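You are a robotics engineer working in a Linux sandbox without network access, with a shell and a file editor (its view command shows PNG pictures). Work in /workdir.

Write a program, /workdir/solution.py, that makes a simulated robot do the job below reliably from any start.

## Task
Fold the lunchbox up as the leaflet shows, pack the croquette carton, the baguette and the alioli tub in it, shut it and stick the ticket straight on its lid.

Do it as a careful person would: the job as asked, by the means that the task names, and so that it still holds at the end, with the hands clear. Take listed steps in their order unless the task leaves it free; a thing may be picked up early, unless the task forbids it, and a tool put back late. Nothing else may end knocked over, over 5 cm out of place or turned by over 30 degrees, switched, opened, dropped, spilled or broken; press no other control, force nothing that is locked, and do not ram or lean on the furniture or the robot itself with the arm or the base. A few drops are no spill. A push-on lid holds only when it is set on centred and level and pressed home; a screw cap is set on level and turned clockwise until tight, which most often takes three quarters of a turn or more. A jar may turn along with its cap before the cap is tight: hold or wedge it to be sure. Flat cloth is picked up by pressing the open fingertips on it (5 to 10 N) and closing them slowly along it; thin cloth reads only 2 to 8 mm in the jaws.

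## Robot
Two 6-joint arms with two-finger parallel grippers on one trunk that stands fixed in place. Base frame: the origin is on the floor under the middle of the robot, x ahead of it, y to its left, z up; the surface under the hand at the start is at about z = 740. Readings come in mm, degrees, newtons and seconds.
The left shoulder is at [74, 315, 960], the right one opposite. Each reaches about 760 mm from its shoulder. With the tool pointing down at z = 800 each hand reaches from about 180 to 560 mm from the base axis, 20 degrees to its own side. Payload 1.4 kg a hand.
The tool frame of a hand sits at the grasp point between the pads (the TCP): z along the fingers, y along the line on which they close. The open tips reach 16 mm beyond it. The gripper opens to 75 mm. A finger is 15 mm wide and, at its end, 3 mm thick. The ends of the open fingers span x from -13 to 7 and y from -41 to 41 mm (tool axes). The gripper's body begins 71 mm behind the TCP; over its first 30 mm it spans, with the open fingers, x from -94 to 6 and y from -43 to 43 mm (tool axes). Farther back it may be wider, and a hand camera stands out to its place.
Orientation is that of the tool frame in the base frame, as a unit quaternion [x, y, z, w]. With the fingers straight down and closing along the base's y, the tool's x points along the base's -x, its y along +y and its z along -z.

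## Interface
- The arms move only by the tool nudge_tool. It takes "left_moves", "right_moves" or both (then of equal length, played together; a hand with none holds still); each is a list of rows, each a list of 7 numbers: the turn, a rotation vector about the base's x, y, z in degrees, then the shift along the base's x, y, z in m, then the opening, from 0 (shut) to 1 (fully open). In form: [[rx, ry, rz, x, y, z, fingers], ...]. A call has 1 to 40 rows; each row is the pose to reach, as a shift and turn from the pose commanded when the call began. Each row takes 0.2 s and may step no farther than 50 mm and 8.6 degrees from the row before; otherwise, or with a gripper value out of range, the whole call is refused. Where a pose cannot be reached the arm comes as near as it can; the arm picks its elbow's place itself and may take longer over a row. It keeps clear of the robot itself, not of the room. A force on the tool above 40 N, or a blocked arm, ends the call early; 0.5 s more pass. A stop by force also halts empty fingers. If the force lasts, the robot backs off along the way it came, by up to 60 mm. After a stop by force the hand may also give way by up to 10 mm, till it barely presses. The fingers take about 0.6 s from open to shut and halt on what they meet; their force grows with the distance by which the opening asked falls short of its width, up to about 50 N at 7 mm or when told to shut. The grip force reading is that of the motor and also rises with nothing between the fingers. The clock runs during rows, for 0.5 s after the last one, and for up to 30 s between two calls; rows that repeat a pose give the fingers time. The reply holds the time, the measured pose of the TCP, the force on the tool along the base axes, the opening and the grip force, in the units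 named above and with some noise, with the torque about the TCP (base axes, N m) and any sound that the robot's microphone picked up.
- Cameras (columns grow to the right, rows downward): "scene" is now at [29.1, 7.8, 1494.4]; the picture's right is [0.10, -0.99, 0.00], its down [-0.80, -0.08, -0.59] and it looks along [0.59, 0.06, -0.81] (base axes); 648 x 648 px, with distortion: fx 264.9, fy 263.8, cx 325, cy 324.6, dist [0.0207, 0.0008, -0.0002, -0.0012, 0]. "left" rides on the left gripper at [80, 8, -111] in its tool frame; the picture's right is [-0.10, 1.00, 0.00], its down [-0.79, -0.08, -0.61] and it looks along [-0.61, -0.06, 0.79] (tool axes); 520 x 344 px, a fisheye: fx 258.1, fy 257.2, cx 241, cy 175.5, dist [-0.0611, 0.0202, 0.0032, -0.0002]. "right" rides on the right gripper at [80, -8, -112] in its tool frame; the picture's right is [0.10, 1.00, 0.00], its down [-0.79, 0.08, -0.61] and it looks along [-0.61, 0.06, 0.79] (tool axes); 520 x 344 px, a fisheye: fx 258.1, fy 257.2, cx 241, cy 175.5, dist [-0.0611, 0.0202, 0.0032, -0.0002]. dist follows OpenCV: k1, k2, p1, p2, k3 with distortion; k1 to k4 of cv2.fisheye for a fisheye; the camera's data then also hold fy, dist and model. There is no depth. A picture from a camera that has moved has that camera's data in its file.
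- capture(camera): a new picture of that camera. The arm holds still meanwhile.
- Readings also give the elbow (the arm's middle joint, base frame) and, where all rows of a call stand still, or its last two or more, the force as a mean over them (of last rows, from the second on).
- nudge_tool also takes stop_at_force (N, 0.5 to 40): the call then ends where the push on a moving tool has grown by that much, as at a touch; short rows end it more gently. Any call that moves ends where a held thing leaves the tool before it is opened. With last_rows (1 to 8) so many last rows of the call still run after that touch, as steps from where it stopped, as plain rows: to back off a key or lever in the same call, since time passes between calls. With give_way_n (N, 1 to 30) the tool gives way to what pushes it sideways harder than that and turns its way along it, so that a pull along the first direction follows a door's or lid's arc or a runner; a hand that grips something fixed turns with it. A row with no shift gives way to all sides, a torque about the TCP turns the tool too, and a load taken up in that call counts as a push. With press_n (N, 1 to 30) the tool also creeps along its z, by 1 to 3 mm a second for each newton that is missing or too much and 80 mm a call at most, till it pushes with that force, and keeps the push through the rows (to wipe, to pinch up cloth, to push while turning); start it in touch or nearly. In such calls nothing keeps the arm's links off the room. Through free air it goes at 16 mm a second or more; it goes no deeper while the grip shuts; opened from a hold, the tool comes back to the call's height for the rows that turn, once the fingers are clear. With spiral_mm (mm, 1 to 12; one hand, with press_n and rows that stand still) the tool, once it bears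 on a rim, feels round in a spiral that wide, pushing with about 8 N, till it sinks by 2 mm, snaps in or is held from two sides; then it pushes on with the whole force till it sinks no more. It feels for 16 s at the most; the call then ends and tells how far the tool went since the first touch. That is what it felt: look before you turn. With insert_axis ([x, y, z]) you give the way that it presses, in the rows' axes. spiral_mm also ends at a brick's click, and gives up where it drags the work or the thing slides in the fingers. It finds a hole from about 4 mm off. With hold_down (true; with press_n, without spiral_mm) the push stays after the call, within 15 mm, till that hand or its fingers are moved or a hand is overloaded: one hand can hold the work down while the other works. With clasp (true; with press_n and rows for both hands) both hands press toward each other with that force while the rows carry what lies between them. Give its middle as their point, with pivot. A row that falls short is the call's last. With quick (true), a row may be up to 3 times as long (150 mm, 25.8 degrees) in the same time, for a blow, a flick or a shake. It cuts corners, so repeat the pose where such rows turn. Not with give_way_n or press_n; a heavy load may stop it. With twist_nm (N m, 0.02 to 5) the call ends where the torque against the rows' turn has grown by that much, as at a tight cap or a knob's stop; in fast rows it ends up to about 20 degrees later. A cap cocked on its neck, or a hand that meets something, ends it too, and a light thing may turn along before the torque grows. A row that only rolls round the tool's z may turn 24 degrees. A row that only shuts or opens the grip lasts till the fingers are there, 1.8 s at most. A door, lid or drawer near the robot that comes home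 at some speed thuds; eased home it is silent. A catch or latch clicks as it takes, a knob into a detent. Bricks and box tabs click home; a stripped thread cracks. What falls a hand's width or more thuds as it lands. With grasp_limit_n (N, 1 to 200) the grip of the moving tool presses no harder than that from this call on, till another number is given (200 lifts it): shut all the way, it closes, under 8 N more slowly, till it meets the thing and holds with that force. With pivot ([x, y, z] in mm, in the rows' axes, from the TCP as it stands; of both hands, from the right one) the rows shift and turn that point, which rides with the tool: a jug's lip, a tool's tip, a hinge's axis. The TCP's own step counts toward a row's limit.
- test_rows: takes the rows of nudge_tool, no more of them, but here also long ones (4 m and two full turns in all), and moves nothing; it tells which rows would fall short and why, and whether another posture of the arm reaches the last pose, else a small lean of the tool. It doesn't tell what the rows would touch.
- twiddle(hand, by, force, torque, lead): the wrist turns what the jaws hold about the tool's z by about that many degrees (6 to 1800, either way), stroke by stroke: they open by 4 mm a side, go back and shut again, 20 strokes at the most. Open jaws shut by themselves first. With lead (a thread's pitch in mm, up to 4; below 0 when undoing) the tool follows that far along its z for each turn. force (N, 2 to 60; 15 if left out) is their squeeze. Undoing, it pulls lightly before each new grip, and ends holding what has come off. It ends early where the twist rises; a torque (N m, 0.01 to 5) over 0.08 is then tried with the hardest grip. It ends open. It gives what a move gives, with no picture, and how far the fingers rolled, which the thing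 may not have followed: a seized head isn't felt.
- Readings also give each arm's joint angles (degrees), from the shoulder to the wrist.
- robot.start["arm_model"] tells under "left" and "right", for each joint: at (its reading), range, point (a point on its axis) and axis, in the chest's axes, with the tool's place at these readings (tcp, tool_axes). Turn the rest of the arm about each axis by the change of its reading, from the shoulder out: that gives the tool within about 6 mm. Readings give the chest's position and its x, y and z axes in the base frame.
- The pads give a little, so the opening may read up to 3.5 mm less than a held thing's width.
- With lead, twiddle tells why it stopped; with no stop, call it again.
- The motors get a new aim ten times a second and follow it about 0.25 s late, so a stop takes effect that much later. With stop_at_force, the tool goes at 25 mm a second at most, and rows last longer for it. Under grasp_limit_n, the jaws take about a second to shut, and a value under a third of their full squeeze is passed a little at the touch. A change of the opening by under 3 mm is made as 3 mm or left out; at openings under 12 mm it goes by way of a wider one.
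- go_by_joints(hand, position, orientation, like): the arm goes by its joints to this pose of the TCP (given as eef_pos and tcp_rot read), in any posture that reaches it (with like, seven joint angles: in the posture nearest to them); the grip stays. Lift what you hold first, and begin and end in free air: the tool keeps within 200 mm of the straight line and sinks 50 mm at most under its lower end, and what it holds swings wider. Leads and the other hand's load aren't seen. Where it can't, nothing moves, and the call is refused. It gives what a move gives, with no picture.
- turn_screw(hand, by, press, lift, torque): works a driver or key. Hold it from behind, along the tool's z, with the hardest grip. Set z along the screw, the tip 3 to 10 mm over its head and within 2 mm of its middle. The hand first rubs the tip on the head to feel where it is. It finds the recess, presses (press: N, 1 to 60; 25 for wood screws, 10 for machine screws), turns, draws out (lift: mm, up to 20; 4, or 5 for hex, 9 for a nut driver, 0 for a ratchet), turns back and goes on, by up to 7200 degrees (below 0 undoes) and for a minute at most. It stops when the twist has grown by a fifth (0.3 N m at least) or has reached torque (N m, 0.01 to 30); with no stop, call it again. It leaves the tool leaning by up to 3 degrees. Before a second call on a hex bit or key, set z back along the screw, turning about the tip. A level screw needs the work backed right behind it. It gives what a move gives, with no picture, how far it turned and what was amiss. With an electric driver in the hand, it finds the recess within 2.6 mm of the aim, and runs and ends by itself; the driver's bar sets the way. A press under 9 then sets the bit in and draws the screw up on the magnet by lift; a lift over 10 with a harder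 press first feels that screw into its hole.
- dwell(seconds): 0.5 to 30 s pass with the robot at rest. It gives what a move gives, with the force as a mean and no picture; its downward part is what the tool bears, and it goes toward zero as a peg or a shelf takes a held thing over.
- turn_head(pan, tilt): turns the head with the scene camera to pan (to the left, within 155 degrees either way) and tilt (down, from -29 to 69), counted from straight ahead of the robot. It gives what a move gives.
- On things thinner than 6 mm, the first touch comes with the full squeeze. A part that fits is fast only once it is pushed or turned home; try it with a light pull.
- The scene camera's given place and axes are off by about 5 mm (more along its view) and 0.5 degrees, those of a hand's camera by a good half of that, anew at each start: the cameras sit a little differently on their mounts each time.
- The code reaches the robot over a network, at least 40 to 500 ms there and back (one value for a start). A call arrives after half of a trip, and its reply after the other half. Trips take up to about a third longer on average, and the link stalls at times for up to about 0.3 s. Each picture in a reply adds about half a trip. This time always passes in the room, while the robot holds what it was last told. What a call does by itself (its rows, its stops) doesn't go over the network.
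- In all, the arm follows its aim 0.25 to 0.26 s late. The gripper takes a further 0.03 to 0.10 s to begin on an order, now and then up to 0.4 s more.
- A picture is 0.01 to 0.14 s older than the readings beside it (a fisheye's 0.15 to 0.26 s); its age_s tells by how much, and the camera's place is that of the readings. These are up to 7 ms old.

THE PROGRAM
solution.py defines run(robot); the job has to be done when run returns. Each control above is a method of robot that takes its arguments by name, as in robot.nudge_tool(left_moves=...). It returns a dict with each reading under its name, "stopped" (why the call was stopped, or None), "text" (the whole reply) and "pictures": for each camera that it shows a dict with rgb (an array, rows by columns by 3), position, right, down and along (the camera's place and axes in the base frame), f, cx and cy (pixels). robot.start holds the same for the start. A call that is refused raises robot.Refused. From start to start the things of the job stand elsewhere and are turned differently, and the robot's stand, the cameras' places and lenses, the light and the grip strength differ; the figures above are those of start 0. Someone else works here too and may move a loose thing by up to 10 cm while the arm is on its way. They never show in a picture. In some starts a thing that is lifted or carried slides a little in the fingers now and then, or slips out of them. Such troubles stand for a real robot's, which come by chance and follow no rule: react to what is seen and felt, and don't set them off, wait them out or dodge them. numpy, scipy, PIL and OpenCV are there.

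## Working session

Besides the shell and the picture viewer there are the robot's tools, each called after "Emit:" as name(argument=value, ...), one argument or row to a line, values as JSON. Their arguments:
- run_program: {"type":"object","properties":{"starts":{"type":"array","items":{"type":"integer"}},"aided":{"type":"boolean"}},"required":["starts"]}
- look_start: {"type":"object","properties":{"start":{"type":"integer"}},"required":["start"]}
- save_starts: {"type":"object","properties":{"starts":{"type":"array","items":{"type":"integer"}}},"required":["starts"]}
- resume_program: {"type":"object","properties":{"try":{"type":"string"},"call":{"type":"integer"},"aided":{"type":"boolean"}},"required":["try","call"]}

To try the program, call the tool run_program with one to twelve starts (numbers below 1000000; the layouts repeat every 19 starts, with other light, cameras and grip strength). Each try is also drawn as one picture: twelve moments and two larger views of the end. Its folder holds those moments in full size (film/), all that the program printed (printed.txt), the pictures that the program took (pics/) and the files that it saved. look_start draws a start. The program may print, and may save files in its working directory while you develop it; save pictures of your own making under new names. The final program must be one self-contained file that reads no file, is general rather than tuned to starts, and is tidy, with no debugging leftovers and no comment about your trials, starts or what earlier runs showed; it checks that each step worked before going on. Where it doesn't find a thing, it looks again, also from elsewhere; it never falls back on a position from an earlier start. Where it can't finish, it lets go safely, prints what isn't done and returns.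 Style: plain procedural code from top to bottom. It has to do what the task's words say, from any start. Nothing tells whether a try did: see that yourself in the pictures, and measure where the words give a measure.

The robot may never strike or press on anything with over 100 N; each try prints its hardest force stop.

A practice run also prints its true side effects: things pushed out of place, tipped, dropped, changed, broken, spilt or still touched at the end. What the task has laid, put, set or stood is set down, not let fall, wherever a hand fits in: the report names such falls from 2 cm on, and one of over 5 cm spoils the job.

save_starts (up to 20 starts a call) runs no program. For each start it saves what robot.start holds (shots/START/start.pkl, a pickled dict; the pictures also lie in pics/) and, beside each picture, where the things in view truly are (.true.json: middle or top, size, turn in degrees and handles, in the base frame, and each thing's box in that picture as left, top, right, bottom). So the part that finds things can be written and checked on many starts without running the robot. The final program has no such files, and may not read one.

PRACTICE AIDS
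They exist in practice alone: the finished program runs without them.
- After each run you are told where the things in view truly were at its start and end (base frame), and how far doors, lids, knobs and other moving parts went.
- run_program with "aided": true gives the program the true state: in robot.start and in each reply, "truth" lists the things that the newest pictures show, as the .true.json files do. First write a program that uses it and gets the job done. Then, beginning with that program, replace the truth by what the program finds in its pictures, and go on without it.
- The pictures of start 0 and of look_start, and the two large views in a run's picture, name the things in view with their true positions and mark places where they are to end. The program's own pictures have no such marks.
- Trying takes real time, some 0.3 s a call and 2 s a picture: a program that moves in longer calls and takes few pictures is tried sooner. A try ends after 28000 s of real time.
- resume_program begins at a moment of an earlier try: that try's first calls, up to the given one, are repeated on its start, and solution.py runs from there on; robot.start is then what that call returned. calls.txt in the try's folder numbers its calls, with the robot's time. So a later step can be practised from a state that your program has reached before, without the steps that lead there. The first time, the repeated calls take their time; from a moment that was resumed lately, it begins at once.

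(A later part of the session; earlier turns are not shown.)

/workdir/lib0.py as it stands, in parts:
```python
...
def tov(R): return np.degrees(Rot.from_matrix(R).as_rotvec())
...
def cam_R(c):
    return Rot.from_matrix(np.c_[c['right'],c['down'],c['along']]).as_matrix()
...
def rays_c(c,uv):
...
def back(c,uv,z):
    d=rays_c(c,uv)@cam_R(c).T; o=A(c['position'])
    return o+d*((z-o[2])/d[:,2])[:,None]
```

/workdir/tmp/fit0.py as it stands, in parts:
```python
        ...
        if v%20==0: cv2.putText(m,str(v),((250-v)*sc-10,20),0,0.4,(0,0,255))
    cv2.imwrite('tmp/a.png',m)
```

```bash
cd /workdir
cat > core.py <<'E'
import numpy as np
import cv2
from scipy.spatial.transform import Rotation
from scipy.optimize import least_squares
from scipy.ndimage import map_coordinates

HANDS = ("left", "right")
JOINTS = [0, 1, 3, 4, 5, 6]
STIFFNESS = np.array([80.0, 80.0, 80.0, 10.0, 10.0, 10.0])
DEAD_BAND = np.array([0.35, 1.3, 0.95, 0.55, 0.65, 0.6])
TIP = np.array([1.0, 0.0, 16.0])
DOWN = np.diag([-1.0, 1.0, -1.0])
S = {}


def vec(*v):
    return np.array(v, float)


def unit(v):
    v = np.asarray(v, float)
    return v / np.linalg.norm(v)


def rot(v):
    return cv2.Rodrigues(np.radians(np.asarray(v, float)))[0]


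def rotvec(R):
    return np.degrees(Rotation.from_matrix(R).as_rotvec())


def cross(a, b):
    return np.stack([a[..., 1] * b[..., 2] - a[..., 2] * b[..., 1], a[..., 2] * b[..., 0] - a[..., 0] * b[..., 2],
                     a[..., 0] * b[..., 1] - a[..., 1] * b[..., 0]], -1)


def frame(z, x):
    z = unit(z)
    x = unit(np.asarray(x, float) - z * np.dot(x, z))
    return np.c_[x, np.cross(z, x), z]


def setup(robot):
    start = robot.start
    S.update(robot=robot, last=start)
    chest = np.array(start["chest position"])
    for hand in HANDS:
        m = start["arm_model"][hand]
        axes = np.array(m["axis"])[JOINTS]
        S[hand] = dict(at=np.array(m["at"])[JOINTS], limits=np.array(m["range"])[JOINTS],
                       points=np.array(m["point"])[JOINTS] + [0, 0, round(chest[2])],
                       axes=axes / np.linalg.norm(axes, axis=1)[:, None],
                       tcp=np.array(m["tcp"]) + [0, 0, round(chest[2])],
                       tool=Rotation.from_matrix(np.array(m["tool_axes"]).T).as_matrix(),
                       cal=np.zeros(18), grip=min(1.0, start[hand + "_finger_gap"] / 75))
        read_joints(hand)
        S[hand].update(aim=S[hand]["q"].copy(), goal=S[hand]["q"].copy(), force=np.zeros(3))


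def chain(hand, q):
    arm = S[hand]
    R, t, points, axes = np.eye(3), np.zeros(3), np.empty((6, 3)), np.empty((6, 3))
    for i in range(6):
        points[i], axes[i] = R @ arm["points"][i] + t, R @ arm["axes"][i]
        R = R @ rot(arm["axes"][i] * (q[i] - arm["at"][i]))
        t = points[i] - R @ arm["points"][i]
    return R @ arm["tcp"] + t, R @ arm["tool"], points, axes


def true_chain(hand, q, cal=None):
    cal = S[hand]["cal"] if cal is None else cal
    p, R, points, axes = chain(hand, q + cal[:6])
    B = rot(cal[12:15])
    t = points[0] + cal[15:18] - B @ points[0]
    return B @ (p + R @ TIP) + t, B @ R, points @ B.T + t, axes @ B.T


def solve(hand, p, R, q, model=true_chain):
    limits = S[hand]["limits"]
    q = q.copy()
    for _ in range(50):
        now, Rnow, points, axes = model(hand, q)
        e = np.r_[p - now, 150 * cv2.Rodrigues(R @ Rnow.T)[0].ravel()]
        if e @ e < 4e-4:
            break
        Jm = np.r_[cross(axes, now - points).T, 150 * axes.T]
        dq = np.degrees(np.linalg.solve(Jm.T @ Jm + 30 * np.eye(6), Jm.T @ e))
        q = np.clip(q + dq * min(1, 15 / np.abs(dq).max()), limits[:, 0] + 2, limits[:, 1] - 2)
    return q, np.linalg.norm(e)


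def read_joints(hand):
    r = S["last"]
    q = np.array(r[hand + "_joint angles"])[JOINTS]
    p = np.array(r[hand + "_eef_pos"])
    _, R, _, _ = chain(hand, q)
    S[hand]["q"] = solve(hand, p, R, q, chain)[0]


def tip_pose(hand):
    return true_chain(hand, S[hand]["q"])[:2]


def goal_pose(hand):
    return true_chain(hand, S[hand]["goal"])[:2]


def take(reply):
    S["last"] = reply
    for hand in HANDS:
        read_joints(hand)
    for line in reply["text"].split("\n"):
        if "sound" in line or "heard" in line or "click" in line:
            print("   >>", reply["time"], line)
    return reply


def send(aims, **options):
    """aims: for each hand a list of (joint aim, opening), one for each row."""
    count = max(len(a) for a in aims.values())
    aims = {h: a + a[-1:] * (count - len(a)) for h, a in aims.items()}
    poses = {h: [chain(h, S[h]["aim"])[:2]] for h in aims}
    rows = []
    for i in range(count):
        before = {h: rows[-1][h][0] if rows else S[h]["aim"] for h in aims}
        need = 1
        for h in aims:
            (p0, R0), (p1, R1) = poses[h][-1], chain(h, aims[h][i][0])[:2]
            need = max(need, np.linalg.norm(p1 - p0) / 46, np.linalg.norm(rotvec(R1 @ R0.T)) / 8.2)
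            poses[h].append((p1, R1))
        need = int(np.ceil(need))
        for k in range(1, need + 1):
            rows.append({h: (before[h] + (aims[h][i][0] - before[h]) * k / need, aims[h][i][1]) for h in aims})
    for first in range(0, len(rows), 40):
        part, moves = rows[first:first + 40], {}
        for h in aims:
            p0, R0 = chain(h, S[h]["aim"])[:2]
            moves[h + "_moves"] = []
            for row in part:
                p, R = chain(h, row[h][0])[:2]
                moves[h + "_moves"].append([*map(float, rotvec(R @ R0.T)), *map(float, (p - p0) / 1000), float(row[h][1])])
        reply = take(S["robot"].nudge_tool(**moves, **options))
        for h in aims:
            S[h]["aim"], S[h]["grip"] = part[-1][h]
        if reply["stopped"]:
            print("STOPPED", reply["stopped"])
            for h in aims:
                S[h].update(aim=S[h]["q"].copy(), goal=S[h]["q"].copy())
            return False
    return True


def way(p=None, R=None, grip=None, force=None, speed=150.0, rows=1):
    return dict(p=p, R=R, grip=grip, force=force, speed=speed, rows=rows)


def trace(hand, ways):
    arm = S[hand]
    q, grip, force = arm["goal"], arm["grip"], arm["force"]
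    p, R = goal_pose(hand)
    out = []
    for w in ways:
        p1 = p if w["p"] is None else np.asarray(w["p"], float)
        R1 = R if w["R"] is None else w["R"]
        grip1 = grip if w["grip"] is None else w["grip"]
        force1 = np.zeros(3) if w["force"] is None else np.asarray(w["force"], float)
        turn = rotvec(R1 @ R.T)
        n = int(np.ceil(max(w["rows"], np.linalg.norm(p1 - p) / (0.2 * w["speed"]), np.linalg.norm(turn) / min(6.5, 2 + 0.04 * w["speed"]))))
        for k in np.arange(1, n + 1) / n:
            q, miss = solve(hand, p + (p1 - p) * k, rot(turn * k) @ R, q)
            if miss > 3:
                print("MISS", hand, round(miss), (p + (p1 - p) * k).round(), q.round())
            out.append((q, grip1, force + (force1 - force) * k))
        p, R, grip, force = p1, R1, grip1, force1
    return out


def push_offset(hand, q, force):
    p, _, points, axes = true_chain(hand, q)
    return np.degrees(cross(axes, p - points) @ force / 1000 / STIFFNESS)


def compensate(hand, steps):
    arm = S[hand]
    at, aims = arm["q"].copy(), []
    for q, grip, force in steps:
        push = push_offset(hand, q, force)
        side = np.clip((q - at) / 0.06, -1, 1)
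        side = np.where(np.abs(push) > 0.5 * DEAD_BAND, np.where(np.abs(q - at) > 0.15, side, np.sign(push)), side)
        aims.append((np.clip(q + push + side * DEAD_BAND, arm["limits"][:, 0] + 0.5, arm["limits"][:, 1] - 0.5), grip))
        at = q
    return aims


def move(left=None, right=None, **options):
    steps = {h: trace(h, w) for h, w in zip(HANDS, (left, right)) if w}
    ok = send({h: compensate(h, s) for h, s in steps.items()}, **options)
    if ok:
        for h, s in steps.items():
            S[h]["goal"], _, S[h]["force"] = s[-1]
    return ok


def settle(*hands, tolerance=1.0, tries=4):
    for _ in range(tries):
        aims = {}
        for h in hands:
            arm = S[h]
            if np.linalg.norm(tip_pose(h)[0] - goal_pose(h)[0]) > tolerance:
                e = arm["goal"] - arm["q"]
                lead = arm["aim"] - arm["q"]
                loaded = np.sign(lead) == np.sign(e)
                aim = np.where(loaded & (np.abs(lead) > 0.6 * DEAD_BAND), arm["aim"] + e, arm["goal"] + 0.8 * np.sign(e) * DEAD_BAND)
                aims[h] = [(np.where(np.abs(e) > 0.07, aim, arm["q"] + 0.5 * lead), arm["grip"])]
        if not aims:
            return
        send(aims)


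def picture(camera):
    reply = S["robot"].capture(camera=camera)
    S["truth"] = reply.get("truth")
    return reply["pictures"][camera]
E
cat > dbg.py <<'E'
np.set_printoptions(precision=1, suppress=True, linewidth=200)
A=np.array
SHORT={'right front ear':'fearR','left front ear':'fearL','right back ear':'bearR','left back ear':'bearL','front wall':'front','back wall':'back','right outer wall':'outerR','left outer wall':'outerL','right wall top':'topR','left wall top':'topL','right inner wall':'innerR','left inner wall':'innerL','lid':'lid','tuck flap':'tuck','right lid wing':'wingR','left lid wing':'wingL'}
def tb(p): return (p-S['box'][0])@S['box'][1]
def show(tag,*hands):
    for h in hands or HANDS:
        p,R=tip_pose(h); g,Rg=goal_pose(h)
        print(tag,'t=%.0f'%S['last']['time'],h[0],'tip',tb(p),'err',(p-g)@S['box'][1],'rot %.1f'%np.linalg.norm(rotvec(R@Rg.T)),'F',A(S['last'][h+'_contact_force'])@S['box'][1],'gap',S['last'][h+'_finger_gap'])
def angles(tag,cams=('scene',)):
    a={}
    for c in cams:
        picture(c)
        for t in S['truth'] or []:
            if 'now' in t: a[SHORT[t['name'][9:]]]=round(t['now'])
            if t['name']=='lunchbox': a['box']=(t['centre'],t['yaw'],t['tilt'])
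    print('  ##',tag,' '.join(f'{k}={v}' for k,v in sorted(a.items()) if v!=0))
    return a
def B(u,v,z): return S['box'][0]+S['box'][1]@vec(u,v,z)
def BD(*d): return S['box'][1]@vec(*d)
def BR(z,x): return S['box'][1]@frame(z,x)
E
cat > tmp/t.py <<'E'
exec(open('lib0.py').read()); exec(open('core.py').read())
import pickle,types
out,start=pickle.load(open('tmp/calfit.pkl','rb'))
setup(types.SimpleNamespace(start=start))
C={}
for h in HANDS:
    D=[]
    for hh,p,l,Rc,pc in out:
        if hh!=h: continue
        r=l[2]; S['last']=r; read_joints(h); q=S[h]['q']; pt,Rt=chain(h,q)[:2]
        D.append((q,(A(p['position'])-pt)@Rt-TIP,Rt.T@cam_R(p),Rc,pc))
    def res(x):
        o=[]
        for q,mp,mR,Rc0,pc0 in D:
            p,R,_,_=true_chain(h,q,x)
            Rc=R@rot(x[6:9])@mR; pc=p+R@(mp+x[9:12]); tip=A([0,0,180.])
            o+=[tov(Rc0@Rc.T)*4,pc0+Rc0@tip-pc-Rc@tip]
        return np.r_[np.concatenate(o),x[:6]/3,x[6:9]/0.3,x[9:12]/1.5,x[12:15]/1,x[15:18]/10]
    r=least_squares(res,np.zeros(18),loss='soft_l1'); C[h]=r.x.round(2).tolist()
    print(np.sqrt((r.fun[:-18].reshape(-1,6)**2).mean(0)))
open('cal5.py','w').write('CAL5=%r\n'%C); print(C)
E
python3 tmp/t.py
cat > e1.py <<'E'
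def run(robot):
    setup(robot)
    for h in HANDS: S[h]['cal']=A(CAL5[h])
    S['box']=(vec(352,15,740),rot([0,0,-3.7]))
    move(left=[way(B(-40,330,100),DOWN,0)],right=[way(B(-40,-300,100),DOWN,0)]); show('a'); settle(*HANDS); show('b')
    for h,sg in (('right',-1),('left',1)):
      for tx,ty,g in ((0,0,0),(0,0,1),(20,0,0),(45,0,0),(60,0,0),(0,20,0),(0,-20,0),(0,-35,0))[:8 if sg<0 else 2]:
        R=rot([tx,ty,0])@DOWN
        move(**{h:[way(B(-110,sg*260,25),R,g),way(B(-110,sg*260,12),R,speed=30)]}); show('pre',h); settle(h); show('set',h)
        move(**{h:[way(B(-110,sg*260,0),R,speed=20),way(force=[0,0,-3],rows=4),way(force=[0,0,-3],rows=3)]}); show('touch %d %d %d'%(tx,ty,g),h)
        if tx==ty==0:
            for f in (10,20):
                move(**{h:[way(force=[0,0,-f],rows=3),way(force=[0,0,-f],rows=3)]}); show('   press %d'%f,h)
        move(**{h:[way(B(-110,sg*260,30),speed=60)]})
E
cat core.py dbg.py cal5.py e1.py > solution.py
```

```text
[1.4 2.7 1.4 2.3 1.3 1.1]
[1.  1.7 1.1 1.5 1.3 1.2]
{'left': [-0.15, 1.06, -0.16, -0.38, 0.13, 3.33, -0.26, -0.28, 0.04, 0.02, -0.83, -2.88, 0.82, -0.44, 0.02, -0.23, -0.99, 6.71], 'right': [0.22, -0.67, 0.65, 3.33, 1.01, -0.71, -0.15, 0.13, 0.1, -0.94, -1.53, -3.58, -1.44, -0.01, 0.02, 15.82, 4.6, -0.01]}
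```

Emit:
run_program(
  starts=[5],
  aided=true,
)

```text
start 5: the program crashed; ended at 46 s after 41 calls; force stops 0; side effects: none; picture: runs/006_start5/film.png
truly, at the start (base frame, mm): lunchbox middle [352.0, 15.0, 741.0], turned -94.0 degrees; croquette carton middle [649.0, 225.0, 756.0], turned -86.0 degrees; lunchbox inside top [356.0, 14.0, 743.0], turned -94.0 degrees; baguette middle [661.0, 354.0, 755.0], turned 151.0 degrees; alioli tub middle [465.0, 390.0, 762.0], turned 42.0 degrees; ticket middle [598.0, -298.0, 815.0], turned -98.0 degrees; lunchbox left inner wall middle [365.0, 218.0, 741.0], turned to 0.0 degrees (shut 90.0, open 0.0); lunchbox right front ear middle [252.0, -107.0, 741.0], turned to -0.0 degrees (shut 90.0, open 0.0); lunchbox left wall top middle [363.0, 184.0, 741.0], turned to 0.0 degrees (shut 90.0, open 0.0); lunchbox left outer wall middle [361.0, 149.0, 741.0], turned to 0.0 degrees (shut 90.0, open 0.0); lunchbox front wall middle [260.0, 21.0, 741.0], turned to 0.0 degrees (shut 90.0, open 0.0); lunchbox right outer wall middle [343.0, -120.0, 741.0], turned to 0.0 degrees (shut 90.0, open 0.0); lunchbox right wall top middle [341.0, -155.0, 741.0], turned to 0.0 degrees (shut 90.0, open 0.0); lunchbox left back ear middle [452.0, 136.0, 741.0], turned to 0.0 degrees (shut 90.0, open 0.0); lunchbox left front ear middle [269.0, 148.0, 741.0], turned to -0.0 degrees (shut 90.0, open 0.0); lunchbox right inner wall middle [339.0, -189.0, 741.0], turned to 0.0 degrees (shut 90.0, open 0.0)
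truly, at the end (base frame, mm): lunchbox middle [352.0, 15.0, 741.0], turned -94.0 degrees; croquette carton middle [649.0, 225.0, 756.0], turned -86.0 degrees; lunchbox inside top [356.0, 14.0, 743.0], turned -94.0 degrees; baguette middle [661.0, 354.0, 755.0], turned 151.0 degrees; alioli tub middle [465.0, 390.0, 762.0], turned 42.0 degrees; ticket middle [598.0, -298.0, 815.0], turned -98.0 degrees; lunchbox right front ear middle [252.0, -107.0, 741.0], turned to -0.0 degrees (shut 90.0, open 0.0); lunchbox right inner wall middle [339.0, -189.0, 741.0], turned to 0.0 degrees (shut 90.0, open 0.0); lunchbox left inner wall middle [365.0, 218.0, 741.0], turned to 0.0 degrees (shut 90.0, open 0.0); lunchbox right wall top middle [341.0, -155.0, 741.0], turned to 0.0 degrees (shut 90.0, open 0.0); lunchbox right outer wall middle [343.0, -120.0, 741.0], turned to 0.0 degrees (shut 90.0, open 0.0); lunchbox left wall top middle [363.0, 184.0, 741.0], turned to 0.0 degrees (shut 90.0, open 0.0); lunchbox left outer wall middle [361.0, 149.0, 741.0], turned to 0.0 degrees (shut 90.0, open 0.0); lunchbox left front ear middle [269.0, 148.0, 741.0], turned to -0.0 degrees (shut 90.0, open 0.0); lunchbox front wall middle [260.0, 21.0, 741.0], turned to 0.0 degrees (shut 90.0, open 0.0); lunchbox left back ear middle [452.0, 136.0, 741.0], turned to 0.0 degrees (shut 90.0, open 0.0)
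truly, parts that move: lunchbox left inner wall turns from 90 (shut) to 0 (open) degrees: 0 at the start, 0 to 0 on the way, 0 at the end; lunchbox right front ear turns from 90 (shut) to 0 (open) degrees: -0 at the start, -0 to -0 on the way, -0 at the end; lunchbox left wall top turns from 90 (shut) to 0 (open) degrees: 0 at the start, 0 to 0 on the way, 0 at the end; lunchbox left outer wall turns from 90 (shut) to 0 (open) degrees: 0 at the start, 0 to 0 on the way, 0 at the end; lunchbox front wall turns from 90 (shut) to 0 (open) degrees: 0 at the start, 0 to 0 on the way, 0 at the end; lunchbox right outer wall turns from 90 (shut) to 0 (open) degrees: 0 at the start, 0 to 0 on the way, 0 at the end; lunchbox right wall top turns from 90 (shut) to 0 (open) degrees: 0 at the start, 0 to 0 on the way, 0 at the end; lunchbox left back ear turns from 90 (shut) to 0 (open) degrees: 0 at the start, 0 to 0 on the way, 0 at the end
7] rot 0.9 F [ 0.6 -0.3  2. ] gap 0.0
   press 20 t=12 r tip [-114.7 -261.9    4.7] err [-4.7 -1.9  4.7] rot 0.9 F [ 0.  -0.1  2.8] gap 0.0
pre t=15 r tip [-122.  -258.7   27. ] err [-12.    1.3  15. ] rot 3.6 F [-0.2 -0.3  1.6] gap 75.0
set t=18 r tip [-126.  -260.6   15.6] err [-16.   -0.6   3.6] rot 3.6 F [ 0.2 -1.3  2.1] gap 75.0
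touch 0 0 1 t=21 r tip [-119.1 -256.8   14.7] err [-9.1  3.2 14.7] rot 2.4 F [-1.2 -0.8  0.4] gap 75.0
   press 10 t=23 r tip [-118.4 -258.    10.1] err [-8.4  2.  10.1] rot 2.2 F [-0.7  1.   1.3] gap 75.0
   press 20 t=25 r tip [-115.8 -259.8    4.6] err [-5.8  0.2  4.6] rot 1.2 F [-0.3  1.1  1.4] gap 75.0
pre t=28 r tip [-124.6 -256.1   26.7] err [-14.6   3.9  14.7] rot 4.0 F [0.8 0.1 1.8] gap 0.0
set t=31 r tip [-115.1 -256.3   20. ] err [-5.1  3.7  8. ] rot 1.8 F [-0.4  1.   1.2] gap 0.0
touch 20 0 0 t=34 r tip [-137.8 -245.5   40.4] err [-27.8  14.5  40.4] rot 9.5 F [-0.9  0.   0.1] gap 0.0
pre t=36 r tip [-151.  -248.3   38.5] err [-41.   11.7  26.5] rot 12.6 F [-1.9  0.4  0.7] gap 0.0
set t=39 r tip [-151.3 -248.2   38.9] err [-41.3  11.8  26.9] rot 12.4 F [-1.9  1.4  1.5] gap 0.0
touch 45 0 0 t=41 r tip [-165.5 -200.    66.6] err [-55.5  60.   66.6] rot 28.3 F [-2.2 -0.1  1.2] gap 0.0
pre t=42 r tip [-167.3 -199.    69.3] err [-57.3  61.   57.3] rot 32.7 F [-1.4  0.2  0.5] gap 0.0
set t=46 r tip [-161.5 -224.3   44.6] err [-51.5  35.7  32.6] rot 21.8 F [ 1.2  0.1 -2.4] gap 0.0
Traceback (most recent call last):
  File "solution.py", line 255, in run
    move(**{h:[way(B(-110,sg*260,0),R,speed=20),way(force=[0,0,-3],rows=4),way(force=[0,0,-3],rows=3)]}); show('touch %d %d %d'%(tx,ty,g),h)
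    ~~~~^^^^^^^^^^^^^^^^^^^^^^^^^^^^^^^^^^^^^^^^^^^^^^^^^^^^^^^^^^^^^^^^^^^^^^^^^^^^^^^^^^^^^^^^^^^^^^^^
  File "solution.py", line 198, in move
    ok = send({h: compensate(h, s) for h, s in steps.items()}, **options)
  File "solution.py", line 143, in send
    reply = take(S["robot"].nudge_tool(**moves, **options))
                 ~~~~~~~~~~~~~~~~~~~~~^^^^^^^^^^^^^^^^^^^^
Refused: row 1 steps farther than a row can; nothing moved
```

```bash
cd /workdir; head -12 runs/006_start5/printed.txt; cat > tmp/t.py <<'E'
exec(open('lib0.py').read())
import pickle,json
d=pickle.load(open('shots/0/start.pkl','rb')); p=d['pictures']['scene']
for z in (850,870,893):
    print(z,back(p,[[153,428],[556,465],[81,573],[331,570]],z).tolist())
c=json.load(open('runs/004_start16/pics/028_left.json'))
for uv in ([331,195],[331,212],[470,343],[420,343]):
    d=rays_c(c,[[519-uv[0],343-uv[1]]])@cam_R(c).T
    print(uv,d, [ (A(c['position'])+d[0]*(x-c['position'][0])/d[0,0]).round() for x in (110,130,150)])
E
python3 tmp/t.py
```

```text
a t=2 l tip [-44.  329.1  96.1] err [-4.  -0.9 -3.9] rot 1.0 F [1.4 0.2 0.8] gap 0.0
a t=2 r tip [ -46.6 -299.4   97.5] err [-6.6  0.6 -2.5] rot 2.5 F [-0.7  0.6  1.3] gap 0.0
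b t=6 l tip [-41.4 329.6  99.2] err [-1.4 -0.4 -0.8] rot 0.2 F [-0.7 -0.2 -0.9] gap 0.0
b t=6 r tip [ -40.3 -300.    99.7] err [-0.3 -0.  -0.3] rot 0.3 F [-0.8 -1.2 -1.6] gap 0.0
pre t=8 r tip [-116.3 -262.6    9. ] err [-6.3 -2.6 -3. ] rot 1.3 F [-0.4 -1.   1.4] gap 0.0
set t=10 r tip [-110.4 -260.4   12.5] err [-0.4 -0.4  0.5] rot 0.3 F [ 2.9 -0.3 -2. ] gap 0.0
touch 0 0 0 t=11 r tip [-115.2 -262.1    4.7] err [-5.2 -2.1  4.7] rot 1.0 F [ 1.2 -0.   2.2] gap 0.0
   press 10 t=12 r tip [-114.7 -261.9    4.7] err [-4.7 -1.9  4.7] rot 0.9 F [ 0.6 -0.3  2. ] gap 0.0
   press 20 t=12 r tip [-114.7 -261.9    4.7] err [-4.7 -1.9  4.7] rot 0.9 F [ 0.  -0.1  2.8] gap 0.0
pre t=15 r tip [-122.  -258.7   27. ] err [-12.    1.3  15. ] rot 3.6 F [-0.2 -0.3  1.6] gap 75.0
set t=18 r tip [-126.  -260.6   15.6] err [-16.   -0.6   3.6] rot 3.6 F [ 0.2 -1.3  2.1] gap 75.0
touch 0 0 1 t=21 r tip [-119.1 -256.8   14.7] err [-9.1  3.2 14.7] rot 2.4 F [-1.2 -0.8  0.4] gap 75.0
850 [[161.59031053623372, 422.1825271989263, 850.0], [178.40723567158213, -474.4459055613224, 850.0], [-81.37678087553059, 423.654213723453, 850.0], [-38.70554484570757, -10.414665269828017, 850.0]]
870 [[157.47825868843006, 409.32149283521045, 870.0], [173.7732432547112, -459.4786210932491, 870.0], [-77.94795465344708, 410.74750317958416, 870.0], [-36.601089698416835, -9.849343566853843, 870.0]]
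893 [[152.74939906345588, 394.53130331693717, 893.0], [168.44415197530958, -442.26624395496475, 893.0], [-74.00480449805104, 395.90478605413506, 893.0], [-34.18096627903248, -9.199223608433535, 893.0]]
[331, 195] [[-0.2 -0.9 -0.3]] [array([ 110., -624.,  759.]), array([ 130., -545.,  782.]), array([ 150., -465.,  804.])]
[331, 212] [[-0.2 -0.9 -0.3]] [array([ 110., -629.,  688.]), array([ 130., -549.,  717.]), array([ 150., -469.,  745.])]
[470, 343] [[-0.6 -0.4 -0.7]] [array([110., 167., 754.]), array([130., 179., 777.]), array([150., 191., 800.])]
[420, 343] [[-0.5 -0.5 -0.7]] [array([110.,  64., 657.]), array([130.,  85., 688.]), array([150., 106., 719.])]
```

```bash
cd /workdir; python3 - <<'E'
s=open('core.py').read()
s=s.replace('''        if "sound" in line or "heard" in line or "click" in line:
''','''        if not line.startswith(("time", "left_", "right_", "chest", "head", "left joints", "right joints")):
''')
open('core.py','w').write(s)
E
cat > e1.py <<'E'
def run(robot):
    setup(robot)
    for h in HANDS: S[h]['cal']=A(CAL5[h])
    S['box']=(vec(352,15,740),rot([0,0,-3.7]))
    move(left=[way(B(-20,330,100),DOWN,0)],right=[way(B(-20,-300,100),DOWN,0)]); show('a'); settle(*HANDS); show('b')
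    for h,sg in (('right',-1),('left',1)):
      for tx,ty,g in ((0,0,0),(0,0,1),(20,0,0),(45,0,0),(60,0,0),(0,20,0),(0,-20,0),(0,-35,0))[:8 if sg<0 else 2]:
        R=rot([tx,ty,0])@DOWN
        move(**{h:[way(B(-10,sg*270,25),R,g),way(B(-10,sg*270,12),R,speed=30)]}); show('pre',h); settle(h); show('set',h)
        move(**{h:[way(B(-10,sg*270,0),R,speed=20),way(force=[0,0,-3],rows=4),way(force=[0,0,-3],rows=3)]}); show('touch %d %d %d'%(tx,ty,g),h)
        if tx==ty==0:
            for f in (10,20):
                move(**{h:[way(force=[0,0,-f],rows=3),way(force=[0,0,-f],rows=3)]}); show('   press %d'%f,h)
        move(**{h:[way(B(-10,sg*270,30),speed=60)]})
    move(right=[way(B(-10,-270,20),DOWN),way(B(-130,-270,20),DOWN)]); show('plate')
    print(S['last'])
E
cat core.py dbg.py cal5.py e1.py > solution.py
```

```text
(no output)
```

Emit:
run_program(
  starts=[5],
)

```text
start 5: the program ran to its end; ended at 102 s after 72 calls; force stops 1, the hardest at 94 N; side effects: none; picture: runs/007_start5/film.png
truly, at the start (base frame, mm): lunchbox middle [352.0, 15.0, 741.0], turned -94.0 degrees; croquette carton middle [649.0, 225.0, 756.0], turned -86.0 degrees; lunchbox inside top [356.0, 14.0, 743.0], turned -94.0 degrees; baguette middle [661.0, 354.0, 755.0], turned 151.0 degrees; alioli tub middle [465.0, 390.0, 762.0], turned 42.0 degrees; ticket middle [598.0, -298.0, 815.0], turned -98.0 degrees; lunchbox left inner wall middle [365.0, 218.0, 741.0], turned to 0.0 degrees (shut 90.0, open 0.0); lunchbox right front ear middle [252.0, -107.0, 741.0], turned to -0.0 degrees (shut 90.0, open 0.0); lunchbox left wall top middle [363.0, 184.0, 741.0], turned to 0.0 degrees (shut 90.0, open 0.0); lunchbox left outer wall middle [361.0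, 149.0, 741.0], turned to 0.0 degrees (shut 90.0, open 0.0); lunchbox front wall middle [260.0, 21.0, 741.0], turned to 0.0 degrees (shut 90.0, open 0.0); lunchbox right outer wall middle [343.0, -120.0, 741.0], turned to 0.0 degrees (shut 90.0, open 0.0); lunchbox right wall top middle [341.0, -155.0, 741.0], turned to 0.0 degrees (shut 90.0, open 0.0); lunchbox left back ear middle [452.0, 136.0, 741.0], turned to 0.0 degrees (shut 90.0, open 0.0); lunchbox left front ear middle [269.0, 148.0, 741.0], turned to -0.0 degrees (shut 90.0, open 0.0); lunchbox right inner wall middle [339.0, -189.0, 741.0], turned to 0.0 degrees (shut 90.0, open 0.0)
truly, at the end (base frame, mm): lunchbox middle [352.0, 15.0, 742.0], turned -94.0 degrees; croquette carton middle [649.0, 225.0, 756.0], turned -86.0 degrees; lunchbox inside top [356.0, 14.0, 743.0], turned -94.0 degrees; baguette middle [661.0, 354.0, 755.0], turned 151.0 degrees; alioli tub middle [465.0, 390.0, 762.0], turned 42.0 degrees; ticket middle [598.0, -298.0, 815.0], turned -98.0 degrees; lunchbox left inner wall middle [365.0, 218.0, 742.0], turned to 0.0 degrees (shut 90.0, open 0.0); lunchbox left wall top middle [363.0, 184.0, 742.0], turned to -0.0 degrees (shut 90.0, open 0.0); lunchbox left outer wall middle [361.0, 149.0, 742.0], turned to 0.0 degrees (shut 90.0, open 0.0); lunchbox right inner wall middle [339.0, -189.0, 742.0], turned to 0.0 degrees (shut 90.0, open 0.0); lunchbox right front ear middle [252.0, -107.0, 742.0], turned to 0.0 degrees (shut 90.0, open 0.0); lunchbox right wall top middle [341.0, -155.0, 742.0], turned to -0.0 degrees (shut 90.0, open 0.0); lunchbox left back ear middle [452.0, 136.0, 742.0], turned to -0.0 degrees (shut 90.0, open 0.0); lunchbox left front ear middle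 [269.0, 148.0, 742.0], turned to -0.0 degrees (shut 90.0, open 0.0); lunchbox right outer wall middle [343.0, -120.0, 742.0], turned to 0.0 degrees (shut 90.0, open 0.0); lunchbox left lid wing middle [545.0, 118.0, 741.0], turned to -0.0 degrees (shut 90.0, open 0.0)
truly, parts that move: lunchbox left inner wall turns from 90 (shut) to 0 (open) degrees: 0 at the start, 0 to 0 on the way, 0 at the end; lunchbox right front ear turns from 90 (shut) to 0 (open) degrees: -0 at the start, -0 to -0 on the way, 0 at the end; lunchbox left wall top turns from 90 (shut) to 0 (open) degrees: 0 at the start, 0 to 0 on the way, -0 at the end; lunchbox left outer wall turns from 90 (shut) to 0 (open) degrees: 0 at the start, 0 to 0 on the way, 0 at the end; lunchbox front wall turns from 90 (shut) to 0 (open) degrees: 0 at the start, 0 to 0 on the way, 0 at the end; lunchbox right outer wall turns from 90 (shut) to 0 (open) degrees: 0 at the start, 0 to 0 on the way, 0 at the end; lunchbox right wall top turns from 90 (shut) to 0 (open) degrees: 0 at the start, 0 to 0 on the way, -0 at the end; lunchbox left back ear turns from 90 (shut) to 0 (open) degrees: 0 at the start, 0 to 0 on the way, -0 at the end
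: 1, the hardest at 94 N
   >> 101.9 right hand out of reach, approached as far as the arm can: row 8 (row 8: the arm would meet the robot's body; short by 5.0 mm and 0.0 degrees)
   >> 101.9 stops so far: 1, the hardest at 94 N
plate t=102 l tip [ -0.5 272.5  37.4] err [9.5 2.5 7.4] rot 2.4 F [-1.2  0.5 -2.1] gap 74.7
plate t=102 r tip [-129.5 -272.4   20.5] err [ 0.5 -2.4  0.5] rot 0.5 F [ 0.8 -0.2 -0.9] gap 0.0
{'stopped': None, 'text': "time: 101.9\nleft_eef_pos: [369.1, 287.4, 789.6]\nleft_tcp_rot: [0.028, 0.999, -0.01, 0.023]\nleft_contact_force: [-1.2, 0.6, -2.1]\nleft_moment: [-0.05, -0.07, -0.05]\nleft_finger_gap: 74.7\nleft_grasp_force: 0.1\nleft_joint angles: [2.0, 28.9, 0.0, 114.2, 34.4, 88.9, -1.2]\nleft_elbow: [207.1, 294.9, 1191.0]\nright_eef_pos: [206.1, -242.2, 775.9]\nright_tcp_rot: [0.007, 0.999, 0.026, 0.027]\nright_contact_force: [0.8, -0.3, -0.9]\nright_moment: [-0.03, -0.02, 0.01]\nright_finger_gap: 0.0\nright_grasp_force: 0.0\nright_joint angles: [15.1, 3.4, 0.0, 154.9, 17.8, 88.0, 16.0]\nright_elbow: [95.0, -291.0, 1223.8]\nright hand out of reach, approached as far as the arm can: row 8 (row 8: the arm would meet the robot's body; short by 5.0 mm and 0.0 degrees)\nright joints allow a turn about the tool's z of: [60.0, 0.0]\nchest position: [0.1, -0.1, 959.9]\nchest axes: [[1.0, 0.0, 0.0], [0.0, 1.0, 0.0], [0.0, 0.0, 1.0]]\nhead pan, tilt: [4.2, 59.1]\nstops so far: 1, the hardest at 94 N", 'time': 101.9, 'left_eef_pos': [369.1, 287.4, 789.6], 'left_tcp_rot': [0.028, 0.999, -0.01, 0.023], 'left_contact_force': [-1.2, 0.6, -2.1], 'left_moment': [-0.05, -0.07, -0.05], 'left_finger_gap': 74.7, 'left_grasp_force': 0.1, 'left_joint angles': [2.0, 28.9, 0.0, 114.2, 34.4, 88.9, -1.2], 'left_elbow': [207.1, 294.9, 1191.0], 'right_eef_pos': [206.1, -242.2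, 775.9], 'right_tcp_rot': [0.007, 0.999, 0.026, 0.027], 'right_contact_force': [0.8, -0.3, -0.9], 'right_moment': [-0.03, -0.02, 0.01], 'right_finger_gap': 0.0, 'right_grasp_force': 0.0, 'right_joint angles': [15.1, 3.4, 0.0, 154.9, 17.8, 88.0, 16.0], 'right_elbow': [95.0, -291.0, 1223.8], 'right hand out of reach, approached as far as the arm can': "row 8 (row 8: the arm would meet the robot's body; short by 5.0 mm and 0.0 degrees)", "right joints allow a turn about the tool's z of": [60.0, 0.0], 'chest position': [0.1, -0.1, 959.9], 'chest axes': [[1.0, 0.0, 0.0], [0.0, 1.0, 0.0], [0.0, 0.0, 1.0]], 'head pan, tilt': [4.2, 59.1], 'stops so far': '1, the hardest at 94 N', 'pictures': {}}
```

```bash
cd /workdir; grep -v "stops so far" runs/007_start5/printed.txt | head -n -1 | cut -c1-220
```

```text
a t=2 l tip [-24.  330.1  96.6] err [-4.   0.1 -3.4] rot 0.8 F [1.2 0.2 0.8] gap 0.0
a t=2 r tip [ -25.8 -299.7   96.2] err [-5.8  0.3 -3.8] rot 2.0 F [-0.8  0.5  1.3] gap 0.0
b t=6 l tip [-23.5 329.4  98.5] err [-3.5 -0.6 -1.5] rot 0.6 F [ 0.7 -0.2  1.1] gap 0.0
b t=6 r tip [ -20.3 -300.1  100.2] err [-0.3 -0.1  0.2] rot 0.8 F [-3.1 -0.3 -1.4] gap 0.0
pre t=7 r tip [ -15.  -271.7   10.9] err [-5.  -1.7 -1.1] rot 0.8 F [ 0.6 -0.3  1.9] gap 0.0
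set t=9 r tip [  -9.  -270.1   12.2] err [ 1.  -0.1  0.2] rot 0.3 F [-1.8 -1.3  1.6] gap 0.0
touch 0 0 0 t=12 r tip [ -16.3 -272.     1.9] err [-6.3 -2.   1.9] rot 1.2 F [-2.8  0.3  4.4] gap 0.0
   press 10 t=14 r tip [ -16.8 -272.     0.8] err [-6.8 -2.   0.8] rot 1.2 F [ 1.2  0.4 15.5] gap 0.0
   press 20 t=15 r tip [ -16.8 -272.8   -0.5] err [-6.8 -2.8 -0.5] rot 1.3 F [ 0.2 -0.9 24.5] gap 0.0
pre t=18 r tip [ -14.5 -271.2    9.7] err [-4.5 -1.2 -2.3] rot 0.8 F [ 0.1 -0.7  1.8] gap 75.0
set t=20 r tip [  -9.3 -269.6   12.6] err [0.7 0.4 0.6] rot 0.3 F [ 0.  -0.3 -1.9] gap 75.0
touch 0 0 1 t=22 r tip [ -12.7 -270.8    4.6] err [-2.7 -0.8  4.6] rot 0.7 F [-0.2 -1.5  5.8] gap 75.0
   press 10 t=24 r tip [ -13.2 -270.8    2.6] err [-3.2 -0.8  2.6] rot 0.7 F [ 1.7 -1.6 18.6] gap 74.7
   press 20 t=26 r tip [ -13.1 -270.9    1.1] err [-3.1 -0.9  1.1] rot 1.3 F [ 1.3 -2.7 25. ] gap 74.7
pre t=29 r tip [ -15.6 -271.     9.8] err [-5.6 -1.  -2.2] rot 1.7 F [ 1.1 -0.1  1.3] gap 0.0
set t=32 r tip [ -13.4 -269.5   12.2] err [-3.4  0.5  0.2] rot 0.6 F [-0.2 -0.5 -1. ] gap 0.0
touch 20 0 0 t=35 r tip [ -13.9 -270.     3. ] err [-3.9 -0.   3. ] rot 0.8 F [-1.5 -0.5  5. ] gap 0.0
pre t=38 r tip [ -15.2 -269.8   10.3] err [-5.2  0.2 -1.7] rot 1.9 F [-2.5  0.8  2. ] gap 0.0
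set t=40 r tip [  -9.6 -270.7   11.8] err [ 0.4 -0.7 -0.2] rot 0.4 F [ 3.  -0.4 -2.3] gap 0.0
touch 45 0 0 t=42 r tip [ -13.2 -269.2    4.8] err [-3.2  0.8  4.8] rot 0.8 F [-1.7 -0.6  6.4] gap 0.0
pre t=46 r tip [  -8.8 -270.4    9.7] err [ 1.2 -0.4 -2.3] rot 1.0 F [-1.3  1.9  1.7] gap 0.0
set t=48 r tip [ -10.6 -269.8   11.4] err [-0.6  0.2 -0.6] rot 0.3 F [ 1.7 -1.8 -1.8] gap 0.0
touch 60 0 0 t=51 r tip [  -7.9 -269.7    5.4] err [2.1 0.3 5.4] rot 0.3 F [-0.  -1.1  4.6] gap 0.0
pre t=55 r tip [ -15.9 -268.8   12.6] err [-5.9  1.2  0.6] rot 1.4 F [-1.3 -0.2  1.2] gap 0.0
set t=57 r tip [  -9.7 -270.1   11. ] err [ 0.3 -0.1 -1. ] rot 0.3 F [-2.8 -0.1  0.4] gap 0.0
touch 0 20 0 t=59 r tip [  -8.  -270.1    5.3] err [ 2.  -0.1  5.3] rot 0.3 F [-0.1 -0.7  6.6] gap 0.0
pre t=63 r tip [ -17.9 -271.5    7.8] err [-7.9 -1.5 -4.2] rot 1.5 F [-0.1 -0.3  2.1] gap 0.0
set t=66 r tip [ -13.6 -271.2   10.7] err [-3.6 -1.2 -1.3] rot 0.6 F [-2.3 -1.4 -0.3] gap 0.0
touch 0 -20 0 t=69 r tip [ -15.6 -271.5    3. ] err [-5.6 -1.5  3. ] rot 0.8 F [-3.   0.1 10.7] gap 0.0
   >> 71.2 right hand out of reach, approached as far as the arm can: row 3 (row 3: the arm would meet the robot's body; short by 3.0 mm and 7.0 degrees)
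pre t=71 r tip [ -14.2 -270.7   27.5] err [-4.2 -0.7 15.5] rot 7.1 F [ 2.8 -0.7 -1.2] gap 0.0
   >> 72.0 right hand out of reach, approached as far as the arm can: row 1 (row 1: the arm would meet the robot's body; short by 6.0 mm and 7.0 degrees)
   >> 72.7 right hand out of reach, approached as far as the arm can: row 1 (row 1: the arm would meet the robot's body; short by 13.0 mm and 7.0 degrees)
   >> 73.5 right hand out of reach, approached as far as the arm can: row 1 (row 1: the arm would meet the robot's body; short by 23.0 mm and 7.0 degrees)
   >> 74.3 right hand out of reach, approached as far as the arm can: row 1 (row 1: the arm would meet the robot's body; short by 34.0 mm and 7.0 degrees)
set t=74 r tip [ -12.7 -270.6   27.8] err [-2.7 -0.6 15.8] rot 6.7 F [ 3.   0.3 -1.9] gap 0.0
   >> 76.1 stopped in row 4 (right hand): the force on the tool passed its limit at 94 N (the readings are from after the stop); the commanded pose is now the measured one
STOPPED stopped in row 4 (right hand): the force on the tool passed its limit at 94 N (the readings are from after the stop); the commanded pose is now the measured one
touch 0 -35 0 t=76 r tip [  -4.5 -268.6    3.5] err [0. 0. 0.] rot 0.0 F [-0.   0.1  6.7] gap 0.0
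pre t=79 l tip [ -8.4 272.7  16.8] err [1.6 2.7 4.8] rot 0.8 F [0.2 0.3 1.5] gap 0.0
set t=80 l tip [ -9.3 270.2  11.9] err [ 0.7  0.2 -0.1] rot 0.3 F [-3.   1.2  1.5] gap 0.0
touch 0 0 0 t=83 l tip [ -2.5 270.9   5.6] err [7.5 0.9 5.6] rot 2.3 F [0.6 0.  1.1] gap 0.0
   press 10 t=84 l tip [ -5.1 271.5   2.6] err [5.  1.5 2.6] rot 1.7 F [0.4 0.6 9.4] gap 0.0
   press 20 t=86 l tip [ -5.2 271.5   1.7] err [4.8 1.5 1.7] rot 1.7 F [ 0.2  1.2 21.9] gap 0.0
pre t=89 l tip [ -9.4 271.4  15.5] err [0.6 1.4 3.5] rot 0.8 F [ 0.5 -0.4  1.2] gap 74.7
set t=92 l tip [ -9.3 270.   16.2] err [ 0.7 -0.   4.2] rot 0.5 F [-1.6  0.2  0. ] gap 74.7
touch 0 0 1 t=95 l tip [ -9.9 271.2   5.7] err [0.1 1.2 5.7] rot 0.8 F [-1.5  0.2  3.6] gap 74.7
   press 10 t=97 l tip [-10.6 270.6   4.7] err [-0.6  0.6  4.7] rot 0.8 F [ 1.6  1.5 13.1] gap 74.4
   press 20 t=98 l tip [-10.9 270.1   3.2] err [-0.9  0.1  3.2] rot 1.2 F [ 0.2  2.9 22.7] gap 74.4
   >> 101.9 right hand out of reach, approached as far as the arm can: row 8 (row 8: the arm would meet the robot's body; short by 5.0 mm and 0.0 degrees)
plate t=102 l tip [ -0.5 272.5  37.4] err [9.5 2.5 7.4] rot 2.4 F [-1.2  0.5 -2.1] gap 74.7
```

```bash
cd /workdir
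python3 - <<'E'
s=open('core.py').read()
s=s.replace('''        if reply["stopped"]:
            print("STOPPED", reply["stopped"])
''','''        S.setdefault("log", []).append(({h: [r[h][0] for r in part] for h in aims}, {h: S[h]["q"] for h in HANDS}, reply["time"]))
        if reply["stopped"] or "out of reach" in reply["text"]:
''')
s=s.replace('"right joints")):','"right joints", "stops so")):')
open('core.py','w').write(s)
E
cat > e1.py <<'E'
import pickle
def run(robot):
    setup(robot)
    for h in HANDS: S[h]['cal']=A(CAL5[h])
    S['left']['cal'][17]-=4.5; S['right']['cal'][17]-=3.5
    S['box']=(vec(352,15,740),rot([0,0,-3.7]))
    RL=BR([0,-0.4,-1],[-1,0,0]); RR=BR([0,0.5,-1],[-1,0,0])
    move(left=[way(B(0,40,100),RL,0),way(B(0,40,15),speed=80)],right=[way(B(0,-255,100),RR,0),way(B(0,-255,12),speed=80)]); settle(*HANDS); show('b')
    move(left=[way(B(0,40,3),speed=20),way(force=[0,0,-10],rows=4)],right=[way(B(0,-250,0),speed=20),way(force=[0,0,-2],rows=4)]); show('down')
    move(right=[way(B(0,-234,0),speed=20,force=[0,0,-2]),way(force=BD(0,3,-2),rows=4)]); show('edge')
    def arc(a,r,h=-103.2): return B(0,h-r*np.cos(np.radians(a)),1.5+r*np.sin(np.radians(a)))
    move(right=[way(arc(a,131),speed=20,force=BD(0,2,0)) for a in (2,4,6,8)]); show('lift','right')
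    angles('lift',('scene','right'))
    move(right=[way(arc(a,r),speed=40) for a,r in((12,125),(20,110),(30,100))]); show('30','right')
    angles('30',('scene','right'))
    move(right=[way(arc(a,r),speed=40) for a,r in((40,80),(50,60),(60,50))]); show('60','right')
    angles('60',('scene','right'))
    move(right=[way(arc(a,r),speed=40) for a,r in((30,60),(15,100))]); show('15','right')
    angles('15',('scene','right'))
    pickle.dump(S['log'],open('log.pkl','wb'))
E
cat core.py dbg.py cal5.py e1.py > solution.py; cat > tmp/sheet.py <<'E'
import sys,glob,cv2,numpy as np,os
# usage: sheet.py run [cams] [first] [last] [cols]
run=sorted(glob.glob('runs/%03d_*'%int(sys.argv[1])))[0]
cams=sys.argv[2] if len(sys.argv)>2 else 'srl'
fs=[f for f in sorted(glob.glob(run+'/pics/*.png'),key=lambda f:int(os.path.basename(f).split('_')[0])) if os.path.basename(f).split('_')[1][0] in cams and not os.path.basename(f).startswith('000')]
a=int(sys.argv[3]) if len(sys.argv)>3 else 0; b=int(sys.argv[4]) if len(sys.argv)>4 else 999
cols=int(sys.argv[5]) if len(sys.argv)>5 else 4
print(len(fs),'pics'); fs=fs[a:b]
import json
ims=[]
for f in fs:
    im=cv2.imread(f)
    if 'scene' in f:
        c=json.load(open(f[:-3]+'json')); X=(np.array([380,0,780])-c['position'])@np.c_[c['right'],c['down'],c['along']]
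        x,y=int(c['cx']+c['f']*X[0]/X[2]),int(c['cy']+c['f']*X[1]/X[2])
        im=im[y-80:y+70,x-100:x+100]; im=cv2.resize(im,(400,300),interpolation=cv2.INTER_CUBIC)
    else: im=cv2.resize(im[::-1,::-1][:,30:490],(400,300),interpolation=cv2.INTER_AREA)
    cv2.putText(im,os.path.basename(f)[:-4],(4,16),0,0.55,(0,0,255),2); ims.append(im)
while len(ims)%cols: ims.append(ims[0]*0)
cv2.imwrite('tmp/a.png',np.vstack([np.hstack(ims[i:i+cols]) for i in range(0,len(ims),cols)]))
E
```

```text
(no output)
```

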